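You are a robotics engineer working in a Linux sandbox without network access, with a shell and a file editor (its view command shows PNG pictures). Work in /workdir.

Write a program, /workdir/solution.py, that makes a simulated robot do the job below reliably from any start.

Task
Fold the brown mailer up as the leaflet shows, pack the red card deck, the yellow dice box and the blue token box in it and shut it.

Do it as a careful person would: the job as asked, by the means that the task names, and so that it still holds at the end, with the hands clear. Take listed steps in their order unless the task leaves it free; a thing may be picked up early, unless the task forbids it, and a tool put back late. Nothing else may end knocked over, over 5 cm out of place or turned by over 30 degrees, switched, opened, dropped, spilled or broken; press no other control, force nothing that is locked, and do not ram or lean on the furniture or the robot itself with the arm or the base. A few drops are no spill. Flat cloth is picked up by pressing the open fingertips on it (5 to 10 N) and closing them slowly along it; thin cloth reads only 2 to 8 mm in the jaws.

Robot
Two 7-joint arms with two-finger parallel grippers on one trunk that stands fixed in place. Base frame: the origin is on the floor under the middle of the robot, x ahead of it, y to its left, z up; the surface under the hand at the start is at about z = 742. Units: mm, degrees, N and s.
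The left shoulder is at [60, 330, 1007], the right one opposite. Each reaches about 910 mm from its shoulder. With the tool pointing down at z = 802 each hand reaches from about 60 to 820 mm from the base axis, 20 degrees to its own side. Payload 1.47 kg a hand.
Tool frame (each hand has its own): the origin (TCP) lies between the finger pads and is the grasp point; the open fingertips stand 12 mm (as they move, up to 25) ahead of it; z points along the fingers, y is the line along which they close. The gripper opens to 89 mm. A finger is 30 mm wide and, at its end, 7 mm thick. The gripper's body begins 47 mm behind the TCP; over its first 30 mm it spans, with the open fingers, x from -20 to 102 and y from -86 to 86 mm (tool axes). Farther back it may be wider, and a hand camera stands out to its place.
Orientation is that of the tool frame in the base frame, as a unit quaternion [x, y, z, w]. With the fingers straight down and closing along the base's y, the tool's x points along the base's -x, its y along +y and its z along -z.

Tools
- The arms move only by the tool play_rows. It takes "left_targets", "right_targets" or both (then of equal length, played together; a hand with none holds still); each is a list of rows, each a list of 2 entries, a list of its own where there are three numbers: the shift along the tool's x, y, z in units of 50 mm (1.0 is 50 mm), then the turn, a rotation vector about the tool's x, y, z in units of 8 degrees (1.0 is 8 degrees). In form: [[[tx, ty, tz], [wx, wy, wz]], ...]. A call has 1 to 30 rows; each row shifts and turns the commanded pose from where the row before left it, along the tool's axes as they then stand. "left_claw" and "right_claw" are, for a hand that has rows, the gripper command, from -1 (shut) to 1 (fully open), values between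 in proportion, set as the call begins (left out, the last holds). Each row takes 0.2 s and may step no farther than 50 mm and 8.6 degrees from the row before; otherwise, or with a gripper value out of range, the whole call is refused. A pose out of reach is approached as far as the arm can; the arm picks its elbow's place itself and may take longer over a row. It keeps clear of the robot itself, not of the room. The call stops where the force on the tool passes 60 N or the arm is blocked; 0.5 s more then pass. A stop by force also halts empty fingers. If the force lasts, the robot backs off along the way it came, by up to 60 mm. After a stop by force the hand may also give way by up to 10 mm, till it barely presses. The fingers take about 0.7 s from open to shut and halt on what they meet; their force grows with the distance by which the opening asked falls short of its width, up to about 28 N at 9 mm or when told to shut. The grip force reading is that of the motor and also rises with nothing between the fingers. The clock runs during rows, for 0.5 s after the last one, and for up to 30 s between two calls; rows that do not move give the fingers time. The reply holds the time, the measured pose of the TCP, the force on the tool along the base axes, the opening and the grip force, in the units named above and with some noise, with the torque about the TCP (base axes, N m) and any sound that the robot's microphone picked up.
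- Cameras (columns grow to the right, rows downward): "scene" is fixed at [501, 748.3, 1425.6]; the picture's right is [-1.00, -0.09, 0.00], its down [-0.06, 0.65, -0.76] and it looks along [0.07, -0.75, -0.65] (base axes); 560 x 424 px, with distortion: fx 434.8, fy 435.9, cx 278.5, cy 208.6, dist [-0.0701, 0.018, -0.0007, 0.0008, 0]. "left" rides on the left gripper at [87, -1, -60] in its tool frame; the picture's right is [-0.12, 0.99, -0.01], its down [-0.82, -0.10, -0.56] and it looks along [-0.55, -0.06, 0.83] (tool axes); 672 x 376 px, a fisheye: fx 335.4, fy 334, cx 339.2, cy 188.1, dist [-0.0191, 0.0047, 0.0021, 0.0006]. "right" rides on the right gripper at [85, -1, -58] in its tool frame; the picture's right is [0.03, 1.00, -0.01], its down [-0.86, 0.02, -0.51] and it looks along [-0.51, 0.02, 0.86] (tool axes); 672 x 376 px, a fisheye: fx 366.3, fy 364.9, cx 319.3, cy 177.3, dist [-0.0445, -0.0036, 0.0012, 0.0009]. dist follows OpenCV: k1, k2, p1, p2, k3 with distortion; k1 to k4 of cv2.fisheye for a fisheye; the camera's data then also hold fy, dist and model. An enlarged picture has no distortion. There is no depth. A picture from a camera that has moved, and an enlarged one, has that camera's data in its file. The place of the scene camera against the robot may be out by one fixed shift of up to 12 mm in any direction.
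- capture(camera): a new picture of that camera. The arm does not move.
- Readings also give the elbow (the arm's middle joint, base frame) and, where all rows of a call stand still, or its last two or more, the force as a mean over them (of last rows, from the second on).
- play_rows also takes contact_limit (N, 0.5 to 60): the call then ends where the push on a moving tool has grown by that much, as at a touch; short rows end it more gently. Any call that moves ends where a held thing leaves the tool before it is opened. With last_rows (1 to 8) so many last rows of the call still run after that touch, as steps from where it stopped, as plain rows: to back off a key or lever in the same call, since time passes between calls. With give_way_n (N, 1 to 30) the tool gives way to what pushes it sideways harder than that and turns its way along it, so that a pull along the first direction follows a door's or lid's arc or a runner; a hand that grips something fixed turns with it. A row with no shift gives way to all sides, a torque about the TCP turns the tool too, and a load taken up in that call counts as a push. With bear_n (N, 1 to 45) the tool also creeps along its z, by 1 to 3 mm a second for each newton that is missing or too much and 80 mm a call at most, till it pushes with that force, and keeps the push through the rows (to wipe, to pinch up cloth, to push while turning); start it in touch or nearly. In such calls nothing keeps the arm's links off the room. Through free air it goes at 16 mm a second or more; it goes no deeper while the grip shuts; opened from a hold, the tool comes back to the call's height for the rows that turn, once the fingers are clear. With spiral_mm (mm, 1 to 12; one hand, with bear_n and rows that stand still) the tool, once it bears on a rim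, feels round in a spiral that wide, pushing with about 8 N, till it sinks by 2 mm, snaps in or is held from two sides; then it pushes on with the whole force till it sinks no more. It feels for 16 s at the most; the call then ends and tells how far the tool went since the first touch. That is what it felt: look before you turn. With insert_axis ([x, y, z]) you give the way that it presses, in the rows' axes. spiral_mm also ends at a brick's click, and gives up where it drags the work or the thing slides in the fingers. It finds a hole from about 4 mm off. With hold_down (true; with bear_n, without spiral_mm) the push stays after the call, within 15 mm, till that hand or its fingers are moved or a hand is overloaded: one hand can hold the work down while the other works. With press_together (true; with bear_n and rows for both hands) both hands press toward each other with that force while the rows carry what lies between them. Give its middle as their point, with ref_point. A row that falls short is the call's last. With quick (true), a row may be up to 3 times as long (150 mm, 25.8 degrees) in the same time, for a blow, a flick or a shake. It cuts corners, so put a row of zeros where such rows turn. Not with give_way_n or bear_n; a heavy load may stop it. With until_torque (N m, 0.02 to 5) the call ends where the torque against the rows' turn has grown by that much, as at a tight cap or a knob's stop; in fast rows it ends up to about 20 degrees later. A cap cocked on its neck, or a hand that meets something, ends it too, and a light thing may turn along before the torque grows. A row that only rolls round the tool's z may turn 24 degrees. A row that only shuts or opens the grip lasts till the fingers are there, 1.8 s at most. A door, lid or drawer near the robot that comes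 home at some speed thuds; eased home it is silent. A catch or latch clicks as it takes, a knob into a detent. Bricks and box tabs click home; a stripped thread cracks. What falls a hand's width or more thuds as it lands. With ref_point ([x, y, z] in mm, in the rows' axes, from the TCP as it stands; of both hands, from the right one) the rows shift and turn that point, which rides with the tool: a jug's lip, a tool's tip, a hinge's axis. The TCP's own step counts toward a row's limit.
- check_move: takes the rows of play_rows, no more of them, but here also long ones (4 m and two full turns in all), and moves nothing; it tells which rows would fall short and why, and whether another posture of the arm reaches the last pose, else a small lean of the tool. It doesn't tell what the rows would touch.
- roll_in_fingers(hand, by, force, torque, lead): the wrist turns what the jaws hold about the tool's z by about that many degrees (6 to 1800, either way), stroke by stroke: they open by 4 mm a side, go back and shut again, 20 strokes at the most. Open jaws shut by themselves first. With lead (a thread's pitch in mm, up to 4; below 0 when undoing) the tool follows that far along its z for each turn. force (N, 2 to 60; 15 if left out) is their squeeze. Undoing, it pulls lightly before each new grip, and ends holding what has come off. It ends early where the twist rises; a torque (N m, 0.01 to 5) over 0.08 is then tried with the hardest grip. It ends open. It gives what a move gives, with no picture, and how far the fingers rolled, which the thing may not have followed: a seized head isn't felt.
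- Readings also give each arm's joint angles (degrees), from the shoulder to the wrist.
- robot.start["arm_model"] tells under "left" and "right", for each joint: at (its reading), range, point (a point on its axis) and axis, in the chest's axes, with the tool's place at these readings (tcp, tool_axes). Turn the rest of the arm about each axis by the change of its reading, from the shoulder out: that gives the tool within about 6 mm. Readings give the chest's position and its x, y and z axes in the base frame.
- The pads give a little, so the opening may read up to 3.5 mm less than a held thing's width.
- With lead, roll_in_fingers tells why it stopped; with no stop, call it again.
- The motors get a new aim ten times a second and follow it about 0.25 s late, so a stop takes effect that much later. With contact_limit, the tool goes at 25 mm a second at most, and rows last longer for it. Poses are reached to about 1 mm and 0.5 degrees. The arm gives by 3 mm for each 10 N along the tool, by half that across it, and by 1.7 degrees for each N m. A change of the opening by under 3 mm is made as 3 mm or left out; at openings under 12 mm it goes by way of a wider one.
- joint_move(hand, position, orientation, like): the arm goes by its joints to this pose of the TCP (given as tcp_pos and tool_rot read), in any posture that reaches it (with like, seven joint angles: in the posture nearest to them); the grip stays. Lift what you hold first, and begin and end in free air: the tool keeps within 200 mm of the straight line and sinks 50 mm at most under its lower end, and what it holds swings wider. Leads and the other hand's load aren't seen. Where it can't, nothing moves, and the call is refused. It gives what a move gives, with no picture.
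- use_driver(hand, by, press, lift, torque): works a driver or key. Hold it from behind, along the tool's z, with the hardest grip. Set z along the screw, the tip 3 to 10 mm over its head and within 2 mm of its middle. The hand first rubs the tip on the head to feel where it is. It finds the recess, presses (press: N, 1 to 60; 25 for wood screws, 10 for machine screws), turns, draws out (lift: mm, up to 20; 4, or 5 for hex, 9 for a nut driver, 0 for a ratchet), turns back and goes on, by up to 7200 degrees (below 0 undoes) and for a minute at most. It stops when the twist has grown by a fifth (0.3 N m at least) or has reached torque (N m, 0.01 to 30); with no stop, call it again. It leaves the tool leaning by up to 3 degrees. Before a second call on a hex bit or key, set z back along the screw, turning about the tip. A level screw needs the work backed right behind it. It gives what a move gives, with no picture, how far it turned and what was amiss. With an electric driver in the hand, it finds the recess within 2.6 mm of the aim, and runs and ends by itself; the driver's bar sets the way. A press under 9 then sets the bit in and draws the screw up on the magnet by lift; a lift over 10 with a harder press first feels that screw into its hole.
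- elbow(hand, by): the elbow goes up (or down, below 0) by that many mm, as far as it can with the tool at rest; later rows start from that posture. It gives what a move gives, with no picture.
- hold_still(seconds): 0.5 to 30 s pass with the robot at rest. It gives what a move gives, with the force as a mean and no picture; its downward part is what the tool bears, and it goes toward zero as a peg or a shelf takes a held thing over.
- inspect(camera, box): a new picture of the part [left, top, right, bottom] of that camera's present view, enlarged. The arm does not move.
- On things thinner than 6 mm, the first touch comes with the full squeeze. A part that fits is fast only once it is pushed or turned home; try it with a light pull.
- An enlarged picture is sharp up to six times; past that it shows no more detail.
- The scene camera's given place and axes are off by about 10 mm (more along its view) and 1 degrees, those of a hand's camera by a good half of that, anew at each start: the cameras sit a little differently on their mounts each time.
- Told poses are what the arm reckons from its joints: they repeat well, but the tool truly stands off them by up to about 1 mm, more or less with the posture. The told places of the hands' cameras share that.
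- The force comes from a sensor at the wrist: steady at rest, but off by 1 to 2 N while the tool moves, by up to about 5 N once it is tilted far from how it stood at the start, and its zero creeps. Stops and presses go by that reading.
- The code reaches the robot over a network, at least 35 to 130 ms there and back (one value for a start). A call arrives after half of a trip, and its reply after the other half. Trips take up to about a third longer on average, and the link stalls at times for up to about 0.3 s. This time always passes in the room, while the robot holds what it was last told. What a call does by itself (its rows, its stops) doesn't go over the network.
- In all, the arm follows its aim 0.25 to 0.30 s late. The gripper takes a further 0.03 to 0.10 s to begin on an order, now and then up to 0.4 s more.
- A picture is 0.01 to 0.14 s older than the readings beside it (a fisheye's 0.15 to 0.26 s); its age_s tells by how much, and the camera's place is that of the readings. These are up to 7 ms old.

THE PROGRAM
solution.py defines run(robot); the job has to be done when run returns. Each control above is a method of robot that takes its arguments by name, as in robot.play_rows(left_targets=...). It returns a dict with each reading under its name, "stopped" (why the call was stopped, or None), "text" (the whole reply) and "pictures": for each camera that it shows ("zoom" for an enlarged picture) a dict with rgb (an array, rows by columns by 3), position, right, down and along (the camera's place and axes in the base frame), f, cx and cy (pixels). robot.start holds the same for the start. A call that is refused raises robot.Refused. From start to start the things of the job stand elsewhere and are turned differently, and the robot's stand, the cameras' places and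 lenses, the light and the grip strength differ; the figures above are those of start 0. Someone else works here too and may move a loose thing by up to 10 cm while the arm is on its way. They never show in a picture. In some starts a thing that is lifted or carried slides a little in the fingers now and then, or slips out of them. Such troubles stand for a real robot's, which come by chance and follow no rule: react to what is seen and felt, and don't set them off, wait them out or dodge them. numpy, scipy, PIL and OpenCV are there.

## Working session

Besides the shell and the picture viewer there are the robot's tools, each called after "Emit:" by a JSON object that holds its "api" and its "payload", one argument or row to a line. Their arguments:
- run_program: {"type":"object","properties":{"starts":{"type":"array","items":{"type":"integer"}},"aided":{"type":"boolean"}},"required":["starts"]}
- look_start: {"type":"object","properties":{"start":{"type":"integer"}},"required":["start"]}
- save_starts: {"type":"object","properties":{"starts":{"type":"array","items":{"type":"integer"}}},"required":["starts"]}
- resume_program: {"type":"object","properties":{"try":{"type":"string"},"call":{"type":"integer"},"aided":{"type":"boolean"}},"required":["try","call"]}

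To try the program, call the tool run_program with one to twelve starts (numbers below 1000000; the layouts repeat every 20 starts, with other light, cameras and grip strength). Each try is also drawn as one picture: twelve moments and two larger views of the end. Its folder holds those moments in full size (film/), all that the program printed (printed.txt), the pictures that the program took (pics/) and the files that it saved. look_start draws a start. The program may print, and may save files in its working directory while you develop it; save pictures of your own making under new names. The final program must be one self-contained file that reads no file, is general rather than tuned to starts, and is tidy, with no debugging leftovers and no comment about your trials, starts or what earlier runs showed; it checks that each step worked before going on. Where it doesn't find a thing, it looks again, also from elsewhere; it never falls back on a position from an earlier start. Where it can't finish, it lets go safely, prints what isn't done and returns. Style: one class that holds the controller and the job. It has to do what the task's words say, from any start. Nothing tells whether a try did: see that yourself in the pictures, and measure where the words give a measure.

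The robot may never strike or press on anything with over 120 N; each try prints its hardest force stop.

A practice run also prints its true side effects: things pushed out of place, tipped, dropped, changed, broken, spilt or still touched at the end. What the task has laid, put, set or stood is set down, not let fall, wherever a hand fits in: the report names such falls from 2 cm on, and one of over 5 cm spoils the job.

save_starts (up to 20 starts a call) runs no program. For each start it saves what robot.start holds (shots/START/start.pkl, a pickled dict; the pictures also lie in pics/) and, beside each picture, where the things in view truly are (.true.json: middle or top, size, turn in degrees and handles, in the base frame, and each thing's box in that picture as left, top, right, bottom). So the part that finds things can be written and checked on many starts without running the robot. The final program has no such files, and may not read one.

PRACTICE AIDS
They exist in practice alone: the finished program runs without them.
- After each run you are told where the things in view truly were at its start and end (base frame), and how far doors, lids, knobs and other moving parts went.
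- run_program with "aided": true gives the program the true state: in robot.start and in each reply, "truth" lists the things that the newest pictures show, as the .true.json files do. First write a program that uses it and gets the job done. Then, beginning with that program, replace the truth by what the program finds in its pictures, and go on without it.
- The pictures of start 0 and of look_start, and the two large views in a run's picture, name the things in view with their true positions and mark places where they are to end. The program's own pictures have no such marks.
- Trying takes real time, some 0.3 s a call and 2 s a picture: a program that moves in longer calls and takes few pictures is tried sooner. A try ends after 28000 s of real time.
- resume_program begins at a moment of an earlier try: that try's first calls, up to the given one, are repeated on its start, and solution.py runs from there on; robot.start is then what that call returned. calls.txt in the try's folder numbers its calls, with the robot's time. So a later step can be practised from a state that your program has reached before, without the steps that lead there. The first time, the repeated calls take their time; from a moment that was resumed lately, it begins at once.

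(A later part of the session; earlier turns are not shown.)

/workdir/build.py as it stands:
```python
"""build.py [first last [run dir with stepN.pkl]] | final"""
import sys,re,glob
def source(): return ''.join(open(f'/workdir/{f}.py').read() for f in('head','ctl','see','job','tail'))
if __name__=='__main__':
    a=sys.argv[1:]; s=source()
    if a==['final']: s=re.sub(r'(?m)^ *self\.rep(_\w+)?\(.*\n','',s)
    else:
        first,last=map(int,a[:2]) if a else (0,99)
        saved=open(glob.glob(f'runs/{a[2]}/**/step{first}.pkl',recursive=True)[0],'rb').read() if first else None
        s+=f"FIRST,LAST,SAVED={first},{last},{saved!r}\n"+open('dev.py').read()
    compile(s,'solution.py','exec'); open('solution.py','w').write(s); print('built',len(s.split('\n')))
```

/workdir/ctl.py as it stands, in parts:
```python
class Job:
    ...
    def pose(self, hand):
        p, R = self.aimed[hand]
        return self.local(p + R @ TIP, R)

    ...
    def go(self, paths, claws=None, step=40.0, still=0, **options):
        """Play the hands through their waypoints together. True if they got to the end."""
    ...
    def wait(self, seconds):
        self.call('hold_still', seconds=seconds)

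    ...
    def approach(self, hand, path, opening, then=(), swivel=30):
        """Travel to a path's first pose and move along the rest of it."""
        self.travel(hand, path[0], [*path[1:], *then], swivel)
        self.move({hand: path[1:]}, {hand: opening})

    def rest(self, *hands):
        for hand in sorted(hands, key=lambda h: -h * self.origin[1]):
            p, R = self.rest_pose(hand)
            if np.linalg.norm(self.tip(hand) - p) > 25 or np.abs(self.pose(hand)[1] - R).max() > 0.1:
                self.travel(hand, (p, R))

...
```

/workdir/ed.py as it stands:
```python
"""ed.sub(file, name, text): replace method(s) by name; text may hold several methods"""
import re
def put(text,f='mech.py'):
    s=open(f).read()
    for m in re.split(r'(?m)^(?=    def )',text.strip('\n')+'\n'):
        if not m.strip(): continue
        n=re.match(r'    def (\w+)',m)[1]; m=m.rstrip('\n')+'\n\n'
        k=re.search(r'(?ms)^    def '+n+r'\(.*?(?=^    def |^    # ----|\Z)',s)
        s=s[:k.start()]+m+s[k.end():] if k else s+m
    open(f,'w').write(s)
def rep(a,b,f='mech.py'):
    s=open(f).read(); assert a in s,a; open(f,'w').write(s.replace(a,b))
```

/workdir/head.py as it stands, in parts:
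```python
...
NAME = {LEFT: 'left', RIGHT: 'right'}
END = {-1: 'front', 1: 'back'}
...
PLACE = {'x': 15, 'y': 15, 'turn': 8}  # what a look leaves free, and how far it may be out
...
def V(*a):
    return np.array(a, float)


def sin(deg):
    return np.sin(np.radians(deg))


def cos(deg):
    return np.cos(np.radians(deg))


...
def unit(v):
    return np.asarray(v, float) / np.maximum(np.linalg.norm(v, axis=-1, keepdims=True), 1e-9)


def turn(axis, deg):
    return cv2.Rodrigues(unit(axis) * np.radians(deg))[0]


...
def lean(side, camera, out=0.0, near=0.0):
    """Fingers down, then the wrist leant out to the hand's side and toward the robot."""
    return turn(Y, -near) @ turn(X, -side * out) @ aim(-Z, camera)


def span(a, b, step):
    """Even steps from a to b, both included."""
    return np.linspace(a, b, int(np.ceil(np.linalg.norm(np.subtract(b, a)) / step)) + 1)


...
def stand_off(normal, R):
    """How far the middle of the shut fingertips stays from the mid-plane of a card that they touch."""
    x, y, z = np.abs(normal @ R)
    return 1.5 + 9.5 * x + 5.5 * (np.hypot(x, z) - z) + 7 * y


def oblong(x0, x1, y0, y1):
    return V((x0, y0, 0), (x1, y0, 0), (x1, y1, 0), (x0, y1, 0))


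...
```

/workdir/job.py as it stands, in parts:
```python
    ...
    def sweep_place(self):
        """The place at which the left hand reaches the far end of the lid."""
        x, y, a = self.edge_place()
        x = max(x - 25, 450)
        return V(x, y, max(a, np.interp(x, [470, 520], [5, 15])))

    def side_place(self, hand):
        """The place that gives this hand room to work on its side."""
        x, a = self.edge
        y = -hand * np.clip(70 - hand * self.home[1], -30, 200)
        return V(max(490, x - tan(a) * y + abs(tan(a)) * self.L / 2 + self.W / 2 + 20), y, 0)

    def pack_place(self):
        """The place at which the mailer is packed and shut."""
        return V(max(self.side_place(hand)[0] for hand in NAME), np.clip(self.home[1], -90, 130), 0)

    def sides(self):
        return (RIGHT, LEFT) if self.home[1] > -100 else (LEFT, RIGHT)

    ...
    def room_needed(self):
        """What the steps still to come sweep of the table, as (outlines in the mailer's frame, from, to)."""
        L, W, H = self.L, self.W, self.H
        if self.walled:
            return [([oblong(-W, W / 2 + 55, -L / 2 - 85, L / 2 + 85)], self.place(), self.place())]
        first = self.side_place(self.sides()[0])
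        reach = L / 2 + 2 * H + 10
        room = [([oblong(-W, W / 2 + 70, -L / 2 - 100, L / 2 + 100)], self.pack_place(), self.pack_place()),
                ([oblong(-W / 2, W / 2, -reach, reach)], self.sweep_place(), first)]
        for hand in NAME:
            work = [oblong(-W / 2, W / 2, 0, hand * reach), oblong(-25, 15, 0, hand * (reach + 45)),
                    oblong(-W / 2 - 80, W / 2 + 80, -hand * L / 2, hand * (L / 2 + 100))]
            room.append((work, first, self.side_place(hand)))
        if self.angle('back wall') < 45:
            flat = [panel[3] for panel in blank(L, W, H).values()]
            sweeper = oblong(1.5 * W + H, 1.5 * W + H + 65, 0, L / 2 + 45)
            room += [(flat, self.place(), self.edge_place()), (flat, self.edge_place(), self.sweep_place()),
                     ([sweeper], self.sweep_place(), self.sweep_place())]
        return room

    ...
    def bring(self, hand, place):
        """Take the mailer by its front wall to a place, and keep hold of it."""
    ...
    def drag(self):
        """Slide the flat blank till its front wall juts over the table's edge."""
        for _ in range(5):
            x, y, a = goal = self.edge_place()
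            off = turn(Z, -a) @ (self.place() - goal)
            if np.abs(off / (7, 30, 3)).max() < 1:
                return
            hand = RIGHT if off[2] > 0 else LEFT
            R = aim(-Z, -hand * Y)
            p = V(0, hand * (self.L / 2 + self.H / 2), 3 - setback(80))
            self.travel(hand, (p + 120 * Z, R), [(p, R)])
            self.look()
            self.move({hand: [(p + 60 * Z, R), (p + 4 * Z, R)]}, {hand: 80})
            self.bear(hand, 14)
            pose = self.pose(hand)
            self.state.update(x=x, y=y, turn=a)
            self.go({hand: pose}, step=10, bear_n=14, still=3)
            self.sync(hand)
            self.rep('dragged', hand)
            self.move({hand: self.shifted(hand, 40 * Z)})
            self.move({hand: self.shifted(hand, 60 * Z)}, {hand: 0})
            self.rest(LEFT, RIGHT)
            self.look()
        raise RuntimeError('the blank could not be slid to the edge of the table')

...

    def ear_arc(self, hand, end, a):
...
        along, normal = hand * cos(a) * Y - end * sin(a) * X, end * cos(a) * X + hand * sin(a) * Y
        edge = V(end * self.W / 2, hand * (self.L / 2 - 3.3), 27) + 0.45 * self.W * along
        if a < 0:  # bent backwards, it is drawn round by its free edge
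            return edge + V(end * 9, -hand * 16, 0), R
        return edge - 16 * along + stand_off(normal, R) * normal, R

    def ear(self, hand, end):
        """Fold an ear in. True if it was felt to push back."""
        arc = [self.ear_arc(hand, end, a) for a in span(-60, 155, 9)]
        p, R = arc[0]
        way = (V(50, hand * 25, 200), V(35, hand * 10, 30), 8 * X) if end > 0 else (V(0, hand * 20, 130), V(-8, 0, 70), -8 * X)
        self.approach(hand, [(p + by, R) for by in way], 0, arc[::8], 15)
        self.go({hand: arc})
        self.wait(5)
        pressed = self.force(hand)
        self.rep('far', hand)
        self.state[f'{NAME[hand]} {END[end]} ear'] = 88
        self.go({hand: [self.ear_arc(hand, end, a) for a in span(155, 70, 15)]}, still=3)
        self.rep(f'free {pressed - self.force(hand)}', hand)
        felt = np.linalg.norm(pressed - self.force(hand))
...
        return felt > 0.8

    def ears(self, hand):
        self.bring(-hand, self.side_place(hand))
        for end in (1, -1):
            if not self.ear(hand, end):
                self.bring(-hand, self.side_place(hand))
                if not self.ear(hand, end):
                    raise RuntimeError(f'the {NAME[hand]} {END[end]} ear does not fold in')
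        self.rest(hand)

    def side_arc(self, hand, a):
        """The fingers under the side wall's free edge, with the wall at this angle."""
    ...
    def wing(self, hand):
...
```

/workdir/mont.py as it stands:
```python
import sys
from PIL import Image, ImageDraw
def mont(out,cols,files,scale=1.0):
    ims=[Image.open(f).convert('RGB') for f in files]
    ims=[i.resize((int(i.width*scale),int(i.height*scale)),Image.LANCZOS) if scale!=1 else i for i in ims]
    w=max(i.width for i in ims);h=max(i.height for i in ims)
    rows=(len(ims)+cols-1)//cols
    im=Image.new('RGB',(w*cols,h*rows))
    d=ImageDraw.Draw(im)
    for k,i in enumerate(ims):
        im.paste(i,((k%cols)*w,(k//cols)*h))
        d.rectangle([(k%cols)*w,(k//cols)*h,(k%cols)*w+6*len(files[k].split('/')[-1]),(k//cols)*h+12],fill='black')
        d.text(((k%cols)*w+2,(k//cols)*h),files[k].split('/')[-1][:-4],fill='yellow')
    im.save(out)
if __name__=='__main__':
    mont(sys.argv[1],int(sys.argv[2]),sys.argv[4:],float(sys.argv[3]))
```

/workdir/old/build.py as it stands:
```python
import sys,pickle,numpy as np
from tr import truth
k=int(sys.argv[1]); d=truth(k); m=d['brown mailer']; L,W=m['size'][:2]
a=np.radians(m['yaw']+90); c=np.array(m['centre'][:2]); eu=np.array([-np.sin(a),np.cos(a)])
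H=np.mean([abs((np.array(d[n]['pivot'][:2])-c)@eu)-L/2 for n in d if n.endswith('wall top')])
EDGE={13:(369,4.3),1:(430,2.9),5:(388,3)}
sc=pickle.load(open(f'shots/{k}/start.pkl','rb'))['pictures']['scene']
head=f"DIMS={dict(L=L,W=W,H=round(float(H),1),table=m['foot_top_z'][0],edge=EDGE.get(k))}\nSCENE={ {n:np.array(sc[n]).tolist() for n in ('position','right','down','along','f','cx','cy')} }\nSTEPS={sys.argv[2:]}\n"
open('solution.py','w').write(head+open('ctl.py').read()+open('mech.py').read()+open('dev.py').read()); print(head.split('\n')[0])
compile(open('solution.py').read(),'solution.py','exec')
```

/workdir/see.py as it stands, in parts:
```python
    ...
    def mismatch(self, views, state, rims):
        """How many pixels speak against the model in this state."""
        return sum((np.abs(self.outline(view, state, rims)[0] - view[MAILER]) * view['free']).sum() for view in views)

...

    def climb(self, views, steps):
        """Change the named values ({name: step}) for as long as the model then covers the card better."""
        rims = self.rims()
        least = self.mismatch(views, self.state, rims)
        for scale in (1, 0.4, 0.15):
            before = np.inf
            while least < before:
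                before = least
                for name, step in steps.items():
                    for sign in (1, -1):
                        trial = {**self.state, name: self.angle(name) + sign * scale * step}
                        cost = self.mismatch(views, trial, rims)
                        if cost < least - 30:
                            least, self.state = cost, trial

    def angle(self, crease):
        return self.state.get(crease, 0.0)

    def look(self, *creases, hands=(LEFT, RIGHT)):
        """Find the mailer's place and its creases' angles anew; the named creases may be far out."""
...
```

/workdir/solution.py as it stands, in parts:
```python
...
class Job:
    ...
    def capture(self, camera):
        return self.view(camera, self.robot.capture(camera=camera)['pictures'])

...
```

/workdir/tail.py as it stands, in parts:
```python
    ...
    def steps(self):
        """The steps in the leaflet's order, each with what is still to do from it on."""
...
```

```bash
cd /workdir && ls runs/042_start13 | head -20; cat $(find runs/042_start13 -name log.txt)
```

```text
calls.txt
film
film.png
log.txt
look029.pkl
look033.pkl
look039.pkl
look050.pkl
look055.pkl
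look066.pkl
look083.pkl
look087.pkl
look096.pkl
look111.pkl
look128.pkl
look137.pkl
look148.pkl
pics
printed.txt
solution.py
== 0 finding the mailer after call 0
   # 24 ['stopped in row 14 (left hand): the force on the tool changed by as much as was asked; the commanded ']
[29 48s] LOOK 0.98 [457.    4.1  12.1] err[ 0.  -0.9  0.1]
dims [217.2 115.6  67.  734.6] [370.   5.]
== 1 raising the front and back walls after call 29
[33 50s] LOOK 0.99 [457.1   4.   12.1] err[ 0.1 -1.   0.1]
[34] items 0.00 red err[ 0.5 -0.6 -0.2 -1.3 -1.7] yel err[ 0.6 -0.5 -0.1 -2.4 -2.6] blu err[ 2.3 -0.7  2.5 -0.9 -1.3]
[39 55s] LOOK 0.99 [457.    4.   12.1] err[ 0.  -1.   0.1]
[42 60s] dragged r:[   6.4 -140.    -9. ] f[ 4.1  0.4 13.1] o82  M=[8.6 3.2 0.4] 1 t0
   # 43 ['stopped in row 2 (right hand): the held thing left the tool; the commanded pose is now the measured ']
[50 67s] LOOK 0.99 [453.    7.1   5.5] err[-0.   0.1 -0.5]
[55 71s] LOOK 0.98 [453.1   7.    5.6] err[ 0.1 -0.  -0.4]
[58 76s] dragged r:[   5.6 -140.    -9.2] f[ 3.2  0.2 12.6] o83  M=[6.5 2.4 0.4] 0 t0
   # 59 ['stopped in row 2 (right hand): the held thing left the tool; the commanded pose is now the measured ']
[66 83s] LOOK 0.99 [450.9   7.    5.1] err[-0.1  0.   0.1]
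[72 101s] 80 l:[-77.5  29.9  49.9] f[-3.  -1.5 -2.6] o0 r:[ 32.4 -41.8   1.3] f[-0.9 -1.  26.6] o0 FW=72 M=[7.4 3.3 0.4] -2 t0
[73 103s] 150 l:[-17.8  28.7  36.2] f[-3.9 -0.6  8. ] o0 r:[ 32.4 -41.8   1.3] f[-1.1 -1.2 27.2] o0 FW=138 LFE=-5 RFE=-5 M=[7.4 3.3 0.4] -2 t0
[75 111s] far l:[-7.4 28.5 19.9] f[-10.2   7.2  27.4] o0 r:[ 32.5 -41.8   1.3] f[-1.5 -2.  28.2] o0 FW=162 LFE=-79 RFE=-79 M=[7.4 3.3 0.4] -2 t0
[83 123s] LOOK 0.99 [455.8   9.1   3.1] err[-0.2 -0.9  0.1] FW=94 LFE=-43 RFE=-44
[87 125s] LOOK 0.99 [455.8   9.2   3.1] err[-0.2 -0.8  0.1] FW=93 LFE=-43 RFE=-43
[88] items 0.00 red err[ 0.3 -0.6 -0.2 -1.4 -1.6] yel err[ 0.9 -0.6 -0.3 -2.1 -2.6] blu err[ 2.1 -1.2  2.5 -2.  -1.3]
[92 133s] pinched r:[-57.6 -53.3  44.7] f[ 0.2  0.4 -0. ] o3 LFE=-43 RFE=-43 M=[ 0.2 -0.2  0.4] -0 t0
[96 134s] LOOK 1.00 [456.2   8.8   3. ] err[ 0.2 -0.2  0. ] LFE=-44 RFE=-43
[98 140s] tilted r:[-58.5 -63.   84.1] f[ 0.2  1.  -0.7] o3 FW=87 RFE=-43 RIW=2 ROW=5 RWT=2 M=[-1.1  1.2 52.4] -0 t16
[104 150s] pinned r:[  3.1 -29.6   6. ] f[-3.9 -3.4 17.1] o0 BW=7 FW=94 LFE=-43 L=6 RFE=-43 M=[-8.5 -5.4  0.4] -0 t0
[105 155s] 66 l:[158.4  68.1 189.8] f[ 1.1 -0.5  0.1] o0 BW=57 FW=94 L=11 RFE=-43 TF=3 M=[-7.5 -5.4  0.4] -1 t0
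[111 160s] LOOK 0.98 [448.5   2.2   1.8] err[-0.5 -0.8 -0.2] FW=94 BW=31 LFE=-44 RFE=-45
[115 171s] 128 l:[-67.7  68.2 175.8] f[0.8 0.9 0.5] o0 FW=94 LFE=-43 L=6 RFE=-43 TF=2 M=[-1.5 -0.1  0.4] 0 t0
[117 176s] 150 l:[21.5 18.5 38.6] f[5.  0.1 9.6] o0 r:[  17.2 -216.9    1.2] f[-5.8 -1.7 21.7] o0 BW=138 FW=94 LBE=-3 L=2 RBE=-3 M=[-4.5 -0.   0.4] 1 t0
[119 184s] far l:[12.4 18.4 24.3] f[ 4.4  4.9 31.4] o0 r:[  17.2 -216.9    1.2] f[-4.8 -1.6 20.9] o0 BW=158 FW=76 LBE=-62 L=-10 RBE=-62 M=[-4.5 -0.   0.4] 1 t0
[128 198s] LOOK 0.96 [441.3   1.    3.2] err[-0.7 -0.   0.2] FW=76 L=3(1) LFE=-44 LBE=-33 RFE=-44 RBE=-30
== 2 folding the left ears after call 128
[132 206s] pinched r:[-58.5 -53.1  45.8] f[0.6 0.5 1.3] o3 LFE=-43 RBE=-32 RFE=-43 M=[-1.3 -0.9  0.4] -0 t0
[137 210s] LOOK 0.99 [490.7 -66.5   0.1] err[ 0.7 -0.5  0.1] FW=87(90) BW=87 LFE=-42 LBE=-33 RFE=-43 RBE=-32
[141 226s] far l:[34.7 77.1 27. ] f[-0.7  0.7  0.7] o0 BW=78 LBE=142 LFE=-43 RFE=-43 M=[-0.7  0.5  0.4] -0 t0
[142 229s] free [-0.4  0.6  0.1] l:[ 27.1 125.   26.1] f[-0.3  0.   0.6] o0 BW=78 LBE=83 LFE=-43 RFE=-43 M=[-1.7  0.5  0.4] -0 t0
[148 235s] LOOK 0.99 [489.6 -66.4   0.1] err[ 0.6 -0.4  0.1] BW=80 LFE=-42 LBE=88(83) ROW=-3(0) RFE=-43 RBE=-28
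[152 251s] far l:[35.3 76.5 26.8] f[-0.5  0.5  0.6] o0 BW=78 LBE=142 LFE=-43 RFE=-43 M=[0.4 0.4 0.4] -0 t0
[153 254s] free [-0.3  0.3 -0.2] l:[ 26.7 124.3  26.4] f[-0.2  0.2  0.7] o0 BW=78 LBE=84 LFE=-43 RFE=-43 M=[-0.6  0.4  0.4] -0 t0
[154 256s] TROUBLE the left back ear does not fold in l:[-20.1 154.1 144. ] f[-0.4  0.1  0.3] o0 r:[-58.1 -51.9  44.3] f[0.7 1.4 3.4] o3 BW=78 LBE=84 LFE=-43 RBE=-26 RFE=-43 M=[-0.6  0.4  0.4] -0 t0
[ -54.    25.7   58.1  135.4   68.6   55.7 -143.2] [-60.5  29.2  75.4 147.7   5.5  18.  -83.8]
```

View /workdir/runs/042_start13/film.png

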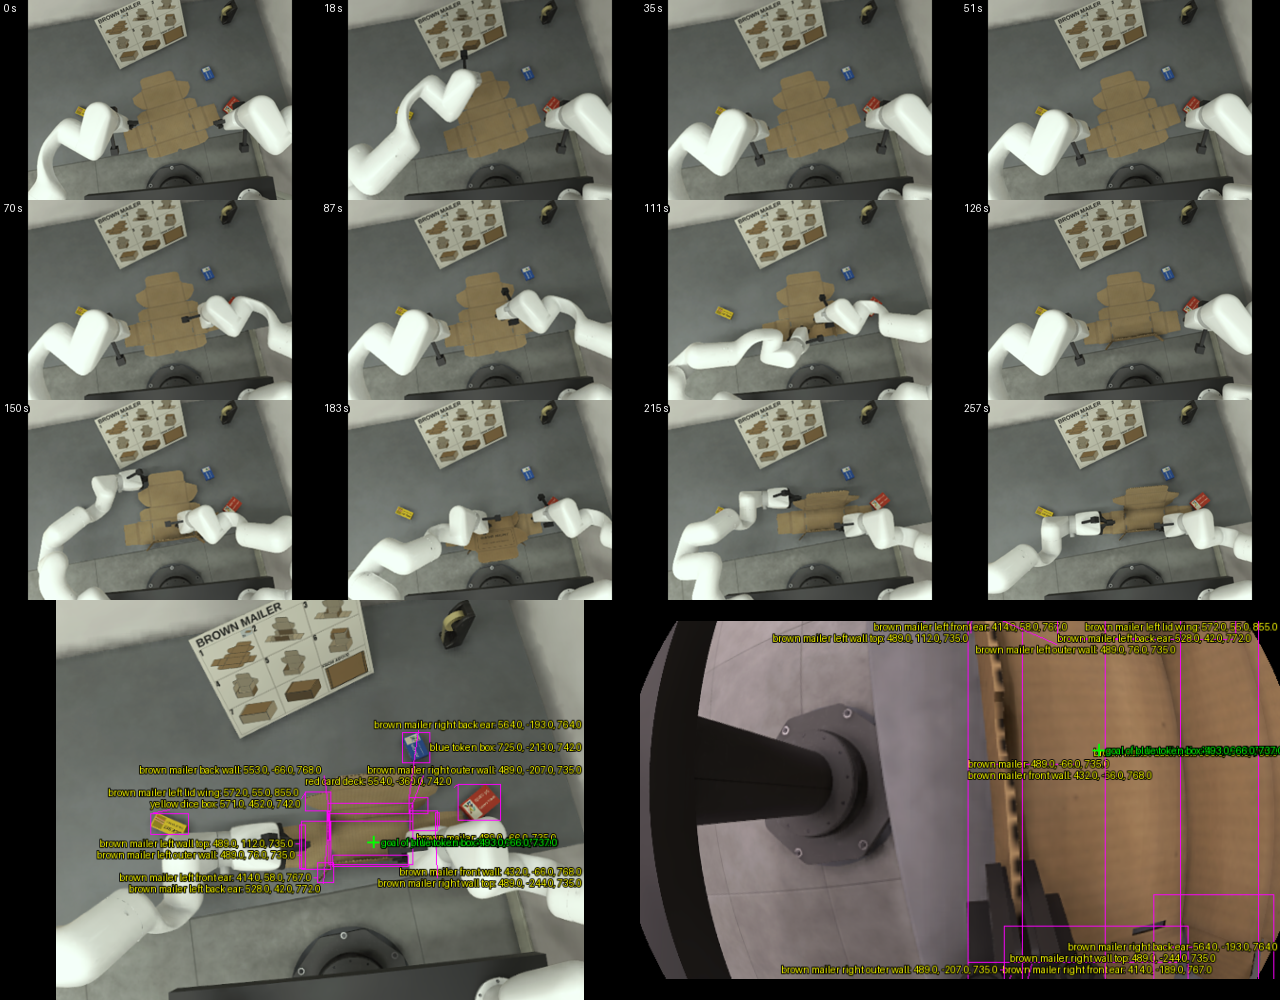

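```bash
cd /workdir && python3 - <<'E'
from ed import put,rep
J='job.py'
rep('''    def pack_place(self):''','''    def ear_place(self, hand):
        return self.side_place(hand) if hand == self.sides()[0] else (self.side_place(hand) + self.pack_place()) / 2

    def pack_place(self):''',J)
rep('''        first = self.side_place(self.sides()[0])
''','''        first, before = map(self.ear_place, self.sides())
''',J)
rep('''                ([oblong(-W / 2, W / 2, -reach, reach)], self.sweep_place(), first)]
''','''                ([oblong(-W / 2, W / 2, -reach, reach)], self.sweep_place(), before),
                ([oblong(-W / 2, W / 2, -reach, reach)], before, first)]
''',J)
rep('''            self.go({hand: pose}, step=10, bear_n=14, still=3)
''','''            lag = 5 * unit((pose[0] - self.pose(hand)[0]) * V(1, 1, 0))
            self.go({hand: (pose[0] + lag, pose[1])}, step=10, bear_n=14, still=3)
''',J)
put('''
    def ear_arc(self, hand, end, a):
        """The fingers pushing an ear, which stands at this angle; the camera stays outside the lid's wing."""
        R = turn(Z, hand * end * np.interp(a, [60, 140], [0, 8])) @ lean(hand, -hand * Y, out=72 if end > 0 else 52)
        along, normal = hand * cos(a) * Y - end * sin(a) * X, end * cos(a) * X + hand * sin(a) * Y
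        edge = V(end * self.W / 2 + 5.5 * (end > 0), hand * (self.L / 2 - 3.3), 27) + 0.45 * self.W * along
        if a < 0:  # bent backwards, it is drawn round by its free edge
            return edge + V(end * 9, -hand * 16, 0), R
        return edge - 16 * along + stand_off(normal, R) * normal, R

    def ear(self, hand, end):
        """Push an ear in far enough for it to spring back to a right angle."""
        arc = [self.ear_arc(hand, end, a) for a in span(-60, 157, 9)]
        p, R = arc[0]
        way = (V(45, hand * 25, 200), V(30, hand * 10, 30), 4 * X) if end > 0 else (V(0, hand * 20, 130), V(-8, 0, 70), -8 * X)
        self.approach(hand, [(p + by, R) for by in way], 0, arc[::8], 15)
        self.go({hand: arc})
        self.wait(5)
        self.rep('far', hand)
        self.state[f'{NAME[hand]} {END[end]} ear'] = 88
        self.go({hand: [self.ear_arc(hand, end, a) for a in span(157, 70, 15)]})
        self.move({hand: [(V(-20, hand * (self.L / 2 + 45), z), R) for z in (50, 145)]})

    def ears(self, hand):
        names = {end: f'{NAME[hand]} {END[end]} ear' for end in (1, -1)}
        for _ in range(3):
            self.bring(-hand, self.ear_place(hand))
            for end, name in names.items():
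                if self.angle(name) < 76:
                    self.ear(hand, end)
            self.rest(hand)
            self.look(*names.values())
            if min(map(self.angle, names.values())) >= 76:
                return
        raise RuntimeError(f'the {NAME[hand]} ears do not stay folded')
''',J)
put('''
    def climb(self, views, steps):
        """Change the named values ({name: step}) for as long as the model then covers the card better."""
        rims = self.rims()
        least = self.mismatch(views, self.state, rims)
        for moves in ((1, -1, 2, -2, -4, -6, -8), (0.4, -0.4), (0.15, -0.15)):
            before = np.inf
            while least < before:
                before = least
                for name, step in steps.items():
                    for move in moves[:4] if name in PLACE else moves:
                        trial = {**self.state, name: self.angle(name) + move * step}
                        cost = self.mismatch(views, trial, rims) if name in PLACE or trial[name] > -60 else np.inf
                        if cost < least - 30 - 30 * abs(move):
                            least, self.state = cost, trial
''','see.py')
E
python3 build.py 2 99 042_start13
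```

```text
built 1375
```

Emit:
{"api": "resume_program", "payload": {
  "try": "042_start13",
  "call": 128,
  "aided": true
}}

```text
start 13: the program ran to its end; ended at 379 s after 106 calls; force stops 0; side effects: order front is still touched; picture: runs/043_start13/film.png
truly, at the start (base frame, mm): brown mailer middle [457.0, 5.0, 735.0], turned -78.0 degrees; red card deck middle [532.0, -316.0, 742.0], turned 134.0 degrees; brown mailer inside top [461.0, 6.0, 737.0], turned -78.0 degrees; yellow dice box middle [571.0, 452.0, 742.0], turned 62.0 degrees; blue token box middle [725.0, -213.0, 742.0], turned 17.0 degrees; brown mailer left inner wall middle [412.0, 214.0, 735.0], turned to 0.0 degrees (shut 90.0, open 0.0); brown mailer left wall top middle [420.0, 179.0, 735.0], turned to 0.0 degrees (shut 90.0, open 0.0); brown mailer left outer wall middle [427.0, 143.0, 735.0], turned to -0.0 degrees (shut 90.0, open 0.0); brown mailer left back ear middle [517.0, 151.0, 735.0], turned to 0.0 degrees (shut 90.0, open 0.0); brown mailer left front ear middle [342.0, 113.0, 735.0], turned to -0.0 degrees (shut 90.0, open 0.0); brown mailer right front ear middle [397.0, -141.0, 735.0], turned to -0.0 degrees (shut 90.0, open 0.0); brown mailer right inner wall middle [502.0, -205.0, 735.0], turned to 0.0 degrees (shut 90.0, open 0.0); brown mailer right wall top middle [494.0, -170.0, 735.0], turned to 0.0 degrees (shut 90.0, open 0.0); brown mailer left lid wing middle [608.0, 161.0, 735.0], turned to 0.0 degrees (shut 90.0, open 0.0); brown mailer right outer wall middle [487.0, -134.0, 735.0], turned to -0.0 degrees (shut 90.0, open 0.0); brown mailer back wall middle [546.0, 24.0, 735.0], turned to -0.0 degrees (shut 90.0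, open 0.0)
truly, at the end (base frame, mm): brown mailer middle [490.0, 74.0, 735.0], turned -90.0 degrees; red card deck middle [539.0, -333.0, 742.0], turned 129.0 degrees; brown mailer inside top [494.0, 74.0, 737.0], turned -90.0 degrees; yellow dice box middle [571.0, 452.0, 742.0], turned 62.0 degrees; blue token box middle [725.0, -213.0, 742.0], turned 17.0 degrees; brown mailer left front ear middle [457.0, 179.0, 767.0], turned to 90.2 degrees (shut 90.0, open 0.0); brown mailer front wall middle [432.0, 74.0, 768.0], turned to 89.6 degrees (shut 90.0, open 0.0); brown mailer left back ear middle [526.0, 180.0, 770.0], turned to 86.7 degrees (shut 90.0, open 0.0); brown mailer left outer wall middle [490.0, 216.0, 735.0], turned to 0.4 degrees (shut 90.0, open 0.0); brown mailer back wall middle [551.0, 74.0, 768.0], turned to 82.8 degrees (shut 90.0, open 0.0); brown mailer left wall top middle [490.0, 253.0, 736.0], turned to 0.0 degrees (shut 90.0, open 0.0); brown mailer left lid wing middle [562.0, 196.0, 856.0], turned to 0.1 degrees (shut 90.0, open 0.0); brown mailer lid middle [562.0, 74.0, 857.0], turned to 0.8 degrees (shut 90.0, open 0.0); brown mailer left inner wall middle [490.0, 289.0, 736.0], turned to -0.0 degrees (shut 90.0, open 0.0); brown mailer right front ear middle [458.0, -31.0, 767.0], turned to 89.5 degrees (shut 90.0, open 0.0); brown mailer right back ear middle [526.0, -33.0, 770.0], turned to 83.3 degrees (shut 90.0, open 0.0)
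truly, parts that move: brown mailer left inner wall turns from 90 (shut) to 0 (open) degrees: 0 at the start, 0 to 0 on the way, -0 at the end; brown mailer left wall top turns from 90 (shut) to 0 (open) degrees: 0 at the start, 0 to 0 on the way, 0 at the end; brown mailer left outer wall turns from 90 (shut) to 0 (open) degrees: -0 at the start, -0 to 0.4 on the way, 0.4 at the end; brown mailer left back ear turns from 90 (shut) to 0 (open) degrees: 0 at the start, -61.6 to 148.6 on the way, 86.7 at the end; brown mailer left front ear turns from 90 (shut) to 0 (open) degrees: -0 at the start, -78.9 to 154.6 on the way, 90.2 at the end; brown mailer right front ear turns from 90 (shut) to 0 (open) degrees: -0 at the start, -78.9 to 154.3 on the way, 89.5 at the end; brown mailer right inner wall turns from 90 (shut) to 0 (open) degrees: 0 at the start, 0 to 112.7 on the way, 64.3 at the end; brown mailer right wall top turns from 90 (shut) to 0 (open) degrees: 0 at the start, -0.2 to 68.2 on the way, 38.4 at the end
TROUBLE 4 rolling the right side wall the right side wall does not lock
cpu 5
```

```bash
cd /workdir; cat runs/043_start13/log.txt; ls runs/043_start13/film; sed -n 172,215p old/mech_v1.py
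```

```text
== 2 folding the left ears after call 0
[4 205s] pinched r:[-58.2 -52.8  44.6] f[0.3 0.1 0.2] o3 LFE=-43 RBE=-32 RFE=-43 M=[-1.2  1.1  0.4] 1 t0
[9 208s] LOOK 0.99 [489.7 -31.2   0.3] err[ 0.7 -0.2  0.3] FW=87(90) LFE=-42 LBE=-33 RFE=-43 RBE=-32
[13 224s] far l:[40.8 75.6 27.1] f[-1.7  0.3  0.5] o0 BW=78 LBE=149 LFE=-43 RFE=-43 M=[0.3 0.2 0.4] -1 t0
[19 243s] far l:[-33.5  76.3  27.5] f[0.7 0.5 0.6] o0 BW=79 LBE=87 LFE=154 RFE=-43 M=[-0.7  1.2  0.4] -0 t0
[26 250s] LOOK 1.00 [489.9 -31.3   0.3] err[ 0.9 -0.3  0.3] FW=87(90) BW=81 ROW=-4(0) RFE=-43 RBE=-30
== 3 folding the right ears after call 26
[33 257s] LOOK 0.98 [489.2 -31.2   0.1] err[ 0.2 -0.2  0.1] BW=80 RFE=-43 RBE=-30
[37 264s] pinched l:[-57.3  53.1  45.2] f[-0.1  0.4  0.4] o3 BW=79 LBE=87 RFE=-43 M=[0.8 0.2 0.4] -0 t0
[42 268s] LOOK 0.98 [490.2  74.   -0. ] err[ 0.2 -1.  -0. ] BW=80 LBE=90(87) RFE=-43 RBE=-29
[46 286s] far r:[ 40.7 -76.4  27.2] f[-0.7  1.7  0.2] o0 BW=74 LBE=87 RBE=144 RFE=-43 M=[0.8 1.  0.4] 1 t0
[52 306s] far r:[-33.5 -76.8  26.5] f[ 1.3  0.8 -0.2] o0 BW=74 LBE=87 RBE=83 RFE=154 M=[-1.2  0.   0.4] 0 t0
[59 313s] LOOK 0.99 [490.3  74.1  -0.1] err[ 0.3 -0.9 -0.1] BW=76 LBE=90(87) RBE=88(83)
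== 4 rolling the right side wall after call 59
[63 315s] LOOK 0.99 [490.3  74.1  -0.1] err[ 0.3 -0.9 -0.1] BW=76 LBE=91(87) RBE=88(83)
[67 322s] down r:[  -4.9 -240.6   10.5] f[ 0.1  0.8 -0.9] o0 l:[-58.8  52.9  45.3] f[0.2 0.4 0.8] o3 BW=74 LBE=87 RBE=83 RIW=5 ROW=9 RWT=5 M=[-1.3 -0.1  1.4] 0 t0
[68 325s] 85 r:[  -8.4 -124.7  120.5] f[ 0.6 -0.9 -0.4] o0 LBE=87 RBE=87 RIW=7 ROW=82 RWT=7 M=[-1.3 -0.1  1.4] 0 t0
[75 332s] LOOK 0.98 [490.   74.4  -0.1] err[ 1.  -0.6 -0.1] BW=76 LBE=91(87) ROW=39 RBE=88(83)
[77 339s] nudge r:[  50.6 -126.7  158.8] f[ 0.5 -0.8  5.8] o0 BW=92 LBE=87 L=5 RLW=6 M=[-1.   0.6  0.4] 0 t0
[79 342s] nudged r:[  91.8 -216.8  152.2] f[ 0.1  0.5 -0.4] o0 BW=81 LBE=87 M=[-1.  -0.4  0.4] 0 t0
[83 352s] b120 r:[ -4.8 -97.5  55.4] f[-0.3  0.4  3.3] o55 BW=82 LBE=87 RIW=46 RWT=65 M=[0.  0.6 0.4] 0 t0
[86 356s] o32 -16 r:[ -5.2 -93.9  12.8] f[-0.2  0.1  0.8] o32 BW=82 LBE=87 RWT=68 M=[ 0.  -0.4  0.4] 0 t0
[87 358s] o20 -10 r:[ -4.3 -99.9  12.5] f[-0.2 -0.6  0.2] o19 BW=82 LBE=87 RIW=102 RWT=68 M=[0.  0.6 0.4] 0 t0
[88 359s] o0 -4.5 r:[  -4.5 -104.8   12.2] f[ 0.2 -0.8 -0. ] o9 BW=82 LBE=87 RIW=112 RWT=68 M=[0.  0.6 0.4] 0 t0
[89 361s] o0 5 r:[  -6.3 -109.3   13.7] f[-0.9  7.4  0. ] o9 BW=82 LBE=87 RIW=113 RWT=67 M=[-1.  -4.4  1.4] 0 t0
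[90 363s] o0 -4.5 r:[  -5.  -105.1   11.9] f[-0.7  0.7 -0.1] o9 BW=82 LBE=87 RIW=112 RWT=68 M=[ 0.  -0.4  0.4] 0 t0
[92 365s] off r:[  -5.5 -105.7   87.6] f[ 0.3  0.1 -0.2] o30 LBE=87 RBE=83 RIW=64 ROW=51 RWT=38 M=[ 0.  -0.4  0.4] 0 t0
   # 93 ['stopped in row 5 (right hand): the held thing left the tool; the commanded pose is now the measured ']
[96 372s] seated r:[  1.9 -99.5  68.6] f[-2.1  0.7 14.9] o0 LBE=87 RIW=80 ROW=37 RWT=44 M=[ 0.  -0.4  0.4] 0 t0
[102 376s] LOOK 0.98 [490.3  73.3   0. ] err[ 0.3 -0.7  0. ] BW=84 LBE=91(87) ROW=40 RIW=9 RBE=88(83)
[102 376s] TROUBLE the right side wall does not lock l:[-58.2  53.8  44.9] f[-0.2  0.1  0.3] o3 r:[ -80.2 -209.   320. ] f[-0.2  0.3 -0.1] o0 BW=83 LBE=87 RBE=83 M=[-0.3  0.7  0.4] -0 t0
[-65.2  34.1  76.5 148.2  -9.9  18.5 -73.7] [ -85.6   27.9  129.   113.3  -21.6   85.4 -117.2]
00_0s.png
01_23s.png
02_42s.png
03_66s.png
04_87s.png
05_111s.png
06_141s.png
07_171s.png
08_219s.png
09_274s.png
10_322s.png
11_379s.png
    def side_wall(self, hand):
        other = -hand
        p, R = self.side_arc(hand, 14)
        held = self.pose(other)
        self.move({hand: [(p + V(0, hand * 30, 60), R), (p + hand * 30 * Y, R)], other: self.shifted(other, 55 * Z)}, {hand: 0}, step=25)
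        self.move({hand: (p, R)})
        self.move({other: held}, step=12)
        self.rep('down', hand, other)
        self.go({hand: [self.side_arc(hand, a) for a in span(18, 85, 6)]}, still=2)
        self.rep('85', hand, other)
        self.go({hand: [self.side_arc(hand, a) for a in span(85, 38, 8)]})

    def pin(self, hand, x, y, R, newtons=22):
        """Hold the card down under the shut fingertips."""
        p = V(x, y, 1.5 + stand_off(Z, R))
        self.move({hand: [(p + z * Z, R) for z in (self.H + 20, 20, 10, 3)]}, {hand: 0})
        self.bear(hand, newtons)

    def roll(self, hand):
        p, R = self.side_arc(hand, 38)
        self.move({hand: [(p + V(0, hand * 40, 50), R), (p + V(0, hand * 35, 0), R)]})
        self.go({hand: [self.side_arc(hand, a) for a in span(38, 85, 8)]})
        self.move({hand: [self.shifted(hand, V(0, hand * 65, -10)), self.roll_arc(hand, -40, 54)]}, {hand: 54})
        self.go({hand: [self.roll_arc(hand, b, 54) for b in span(-10, 120, 10)]})
        self.rep('b120', hand)
        for b, opening in ((135, 44), (150, 36)):
            self.go({hand: self.roll_arc(hand, b, opening)}, {hand: opening}, still=1)
        R = aim(-Z, -X)
        for opening in (32, 20, 0):
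            self.go({hand: (V(-5, hand * (self.L / 2 + 1.5 - max(opening, 9.5) / 2), self.H - 54), R)}, {hand: opening}, step=8, still=2)
            self.rep(f'o{opening}', hand)
        self.wait(2)
        self.rep('shut', hand)
        self.grip(hand, 30)
        self.seat(hand)

    def seat(self, hand):
        R = aim(-Z, -X)
        self.move({hand: self.shifted(hand, 75 * Z)})
        self.rep('off', hand)
        self.move({hand: [self.pose(hand)] * 3 + [(V(0, hand * (self.L / 2 - 6), self.H + 8), R)]}, {hand: 0})
        self.bear(hand, 15)
        self.wait(4)
        self.rep('seated', hand)
```

```bash
cd /workdir && grep -n "def nudge" -A16 old/mech_v1.py; for r in 032 035 036 039; do echo $r; grep -h -i -B2 -A3 "nudge" runs/${r}_start13/printed.txt | cut -c1-210; done
```

```text
233:    def nudge(self, hand):
234-        """Tip the lid forward by its wing, so that the back ears sit down on the base."""
235-        R = lean(hand, -X, out=25)
236-        p = V(self.W / 2, hand * (self.L / 2 + 18), self.H + self.W - 28)
237-        self.move({hand: [self.shifted(hand, V(0, hand * 20, 20)), (p + V(0, hand * 80, 0), R), (p + V(75, hand * 80, 0), R), (p + 75 * X, R)]})
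238-        self.go({hand: (p - 8 * X, R)}, step=15, still=5)
239-        self.rep('nudge', hand)
240-        self.move({hand: (p + 35 * X, R)}, step=6)
241-        self.move({hand: (p + V(35, hand * 80, 0), R)})
242-        self.rep('nudged', hand)
243-
244-    def pack(self, hand, item, floor):
245-        centre, along, size = item
246-        along = along * np.sign(-hand * along[1])
247-        R = aim(-Z, along)
248-        opening = min(size[1] + 24, 89)
249-        p = centre * V(1, 1, 0) + (5 - setback(size[1])) * Z
032
== look after call 0
== s.go({1: [s.side_arc(1,a) for s,a in zip([s]*9,span(85,38,8))]}) after call 0
== nudge(1) after call 1
[3 222s] nudge l:[ 49.  126.1 154. ] f[0.7 0.  1.2] o0 BW=92 FW=92 LIW=1 LLW=5 L=6 RBE=87 RFE=89 TF=1 M=[-1.  1.  3.] 0.0 t2
[5 226s] nudged l:[ 92.2 205.4 155. ] f[-0.3 -0.   0.3] o0 BW=89 FW=90 LIW=1 LLW=2 LWT=1 L=1 RBE=87 RFE=89 M=[0. 0. 1.] 0.0 t0
== roll(1) after call 5
[9 232s] b40 l:[ -4.9 114.3  94.9] f[-0.3  2.4  0.7] o54 FW=90 LBE=90 LFE=90 LIW=13 LLW=2 LOW=90 LWT=30 L=1 RBE=87 RFE=89 M=[ 1. -1.  1.] -1.0 t0
[10 234s] b90 l:[-5.3 98.  71.8] f[-0.3  1.3  2.3] o54 FW=90 LBE=90 LFE=90 LIW=12 LLW=2 LOW=90 LWT=70 L=1 RBE=87 RFE=89 M=[0. 0. 1.] -1.0 t0
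035
036
039
```

```bash
cd /workdir && for r in 028 029 030 031 033 034 035 036 037 038 039; do echo $r $(cat runs/${r}_start13/printed.txt runs/${r}_start13/log.txt 2>/dev/null| sed -E 's/^\[[0-9]+ ([0-9]+s)\] ([^ ]+) .*(BW=[0-9-]+).*/\1:\2:\3/;t;d' | sed 's/BW=//' | awk -F: '$3!=p{printf "%s ",$0} {p=$3}'); done; grep -h -A1 "nudge " runs/03[3-9]_start13/*.txt | cut -c1-200
```

```text
028 62s:rests:2 68s:pinned:7 72s:66:58 75s:loose:30 81s:side:29 88s:slid:113 90s:short:138 90s:short:140 91s:short:142 97s:far:145 110s:pinched:82 119s:30:86 122s:90:85 130s:far:77 137s:30:76 162s:pinched:75 170s:30:84 172s:90:82 180s:far:76 212s:down:74 222s:b90:75 230s:shut:76
029 60s:rests:1 66s:pinned:7 70s:66:57 73s:loose:29 85s:slid:112 87s:150:137 89s:pressed:144 94s:far:154 111s:pinched:87 117s:-60:85 130s:far:84 132s:free:82 168s:-60:81 171s:30:84 180s:far:86 183s:free:84 211s:down:78 222s:b120:79 225s:b150:80 228s:shut:81
030 230s:open:81
031 234s:loose:81 245s:70:82 252s:open:85
033 271s:pinched:88 292s:nudged:91 341s:set:88
034 279s:down:88 290s:nudge:91 342s:set:88 429s:pinched:90 486s:on:91
035
036 308s:o0:88
037
038
039
[18 288s] nudge r:[  50.3 -127.9  153.6] f[ 3.8 -0.2 -0.5] o0 FW=91 LBE=90 LFE=90 LIW=90 LOW=90 LWT=90 RBE=87 RIW=6 RLW=13 ROW=22 RWT=46 M=[-4. -2. 50.] -2.0 t2
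[20 292s] nudged r:[  92.6 -206.   154.4] f[ 0.8  0.6 -0.2] o0 BW=91 FW=91 LBE=90 LFE=90 LIW=90 LLW=1 LOW=90 LWT=90 L=2 RIW=6 RLW=1 M=[-1.  1. 48.] 0.0 t0
--
[7 290s] nudge r:[  49.9 -127.3  154.2] f[1.9 0.6 0.7] o0 BW=91 FW=91 LBE=90 LFE=90 LIW=90 LLW=1 LOW=90 LWT=90 L=8 RIW=1 RLW=6 M=[-1. -2.  2.] -1.0 t1
[9 293s] nudged r:[  92.4 -205.9  154.3] f[-0.3  0.1  0.2] o0 BW=91 FW=91 LBE=90 LFE=90 LIW=90 LLW=1 LOW=90 LWT=90 L=2 RIW=1 RLW=2 M=[ 0. -1.  1.] 0.0 t0
```

```bash
cd /workdir && sed -n '1,2p;200,210p' runs/043_start13/calls.txt | cut -c1-150; cat > snap.py <<'E'
def run(robot):
    print({k:v for k,v in robot.start.items() if 'force' in k or 'joint' in k or 'elbow' in k or 'torque' in k})
    for c in ('left','right'): robot.capture(camera=c)
    robot.inspect(camera='scene',box=[160,150,440,380])
E
cp snap.py solution.py
```

```text
1 1.8 s play_rows
2 6.3 s joint_move
200 332.2 s hold_still
201 332.2 s capture
202 332.3 s capture
203 332.4 s inspect
204 335.8 s play_rows
205 338.6 s play_rows
206 341.0 s play_rows
207 342.4 s play_rows
208 344.6 s play_rows
209 347.7 s play_rows
210 349.1 s play_rows
```

Emit:
{"api": "resume_program", "payload": {
  "try": "043_start13",
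  "call": 205
}}

```text
start 13: the program ran to its end; ended at 339 s after 3 calls; force stops 0; side effects: order front is still touched; order right dust is still touched; picture: runs/044_start13/film.png
truly, at the start (base frame, mm): brown mailer middle [457.0, 5.0, 735.0], turned -78.0 degrees; red card deck middle [532.0, -316.0, 742.0], turned 134.0 degrees; brown mailer inside top [461.0, 6.0, 737.0], turned -78.0 degrees; yellow dice box middle [571.0, 452.0, 742.0], turned 62.0 degrees; blue token box middle [725.0, -213.0, 742.0], turned 17.0 degrees; brown mailer left inner wall middle [412.0, 214.0, 735.0], turned to 0.0 degrees (shut 90.0, open 0.0); brown mailer left wall top middle [420.0, 179.0, 735.0], turned to 0.0 degrees (shut 90.0, open 0.0); brown mailer left outer wall middle [427.0, 143.0, 735.0], turned to -0.0 degrees (shut 90.0, open 0.0); brown mailer left back ear middle [517.0, 151.0, 735.0], turned to 0.0 degrees (shut 90.0, open 0.0); brown mailer left front ear middle [342.0, 113.0, 735.0], turned to -0.0 degrees (shut 90.0, open 0.0); brown mailer right front ear middle [397.0, -141.0, 735.0], turned to -0.0 degrees (shut 90.0, open 0.0); brown mailer right inner wall middle [502.0, -205.0, 735.0], turned to 0.0 degrees (shut 90.0, open 0.0); brown mailer right wall top middle [494.0, -170.0, 735.0], turned to 0.0 degrees (shut 90.0, open 0.0); brown mailer left lid wing middle [608.0, 161.0, 735.0], turned to 0.0 degrees (shut 90.0, open 0.0); brown mailer right outer wall middle [487.0, -134.0, 735.0], turned to -0.0 degrees (shut 90.0, open 0.0); brown mailer back wall middle [546.0, 24.0, 735.0], turned to -0.0 degrees (shut 90.0, open 0.0)
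truly, at the end (base frame, mm): brown mailer middle [489.0, 75.0, 735.0], turned -90.0 degrees; red card deck middle [539.0, -333.0, 742.0], turned 129.0 degrees; brown mailer inside top [493.0, 75.0, 737.0], turned -90.0 degrees; yellow dice box middle [571.0, 452.0, 742.0], turned 62.0 degrees; blue token box middle [725.0, -213.0, 742.0], turned 17.0 degrees; brown mailer left front ear middle [457.0, 179.0, 767.0], turned to 90.2 degrees (shut 90.0, open 0.0); brown mailer right lid wing middle [534.0, -46.0, 857.0], turned to 6.2 degrees (shut 90.0, open 0.0); brown mailer front wall middle [431.0, 75.0, 768.0], turned to 89.9 degrees (shut 90.0, open 0.0); brown mailer left back ear middle [520.0, 181.0, 766.0], turned to 86.7 degrees (shut 90.0, open 0.0); brown mailer left outer wall middle [489.0, 216.0, 735.0], turned to 0.4 degrees (shut 90.0, open 0.0); brown mailer left lid wing middle [537.0, 196.0, 857.0], turned to 0.1 degrees (shut 90.0, open 0.0); brown mailer back wall middle [545.0, 75.0, 769.0], turned to 92.4 degrees (shut 90.0, open 0.0); brown mailer lid middle [537.0, 75.0, 857.0], turned to 4.9 degrees (shut 90.0, open 0.0); brown mailer right inner wall middle [489.0, -117.0, 801.0], turned to 1.4 degrees (shut 90.0, open 0.0); brown mailer tuck flap middle [525.0, 75.0, 942.0], turned to 1.1 degrees (shut 90.0, open 0.0); brown mailer left wall top middle [489.0, 253.0, 736.0], turned to 0.0 degrees (shut 90.0, open 0.0)
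truly, parts that move: brown mailer left inner wall turns from 90 (shut) to 0 (open) degrees: 0 at the start, 0 to 0 on the way, -0 at the end; brown mailer left wall top turns from 90 (shut) to 0 (open) degrees: 0 at the start, 0 to 0 on the way, 0 at the end; brown mailer left outer wall turns from 90 (shut) to 0 (open) degrees: -0 at the start, -0 to 0.4 on the way, 0.4 at the end; brown mailer left back ear turns from 90 (shut) to 0 (open) degrees: 0 at the start, -32.3 to 148.6 on the way, 86.7 at the end; brown mailer left front ear turns from 90 (shut) to 0 (open) degrees: -0 at the start, -43.2 to 154.6 on the way, 90.2 at the end; brown mailer right front ear turns from 90 (shut) to 0 (open) degrees: -0 at the start, -43.3 to 154.3 on the way, 89.9 at the end; brown mailer right inner wall turns from 90 (shut) to 0 (open) degrees: 0 at the start, 0 to 6.6 on the way, 1.4 at the end; brown mailer right wall top turns from 90 (shut) to 0 (open) degrees: 0 at the start, -0.2 to 7.2 on the way, 1.3 at the end
{'left_contact_force': [-1.2, 1.4, 0.1], 'left_mean force': [-0.98, 1.34, -0.03], 'left_wrist_torque': [0.33, 0.03, 0.0], 'left_grip_force': 25.1, 'left_joint angles': [-65.3, 34.0, 76.6, 148.2, -9.8, 18.7, -73.7], 'left_elbow': [179.1, 466.9, 1243.1], 'right_contact_force': [0.4, -0.7, 6.0], 'right_mean force': [0.45, -0.76, 5.82], 'right_wrist_torque': [-0.01, 0.06, 0.07], 'right_grip_force': 22.2, 'right_joint angles': [-45.3, 37.8, 76.0, 115.2, -19.7, 44.4, -126.6], 'right_elbow': [230.0, -429.0, 1231.1], "right joints allow a turn about the tool's z of": [330.0, -70.0]}
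```

```bash
cd /workdir && ls runs/044_start13/pics | head; python3 mont.py v/m.png 2 0.9 runs/044_start13/pics/*.png
```

```text
245_left.json
245_left.png
246_right.json
246_right.png
247_zoom.json
247_zoom.png
```

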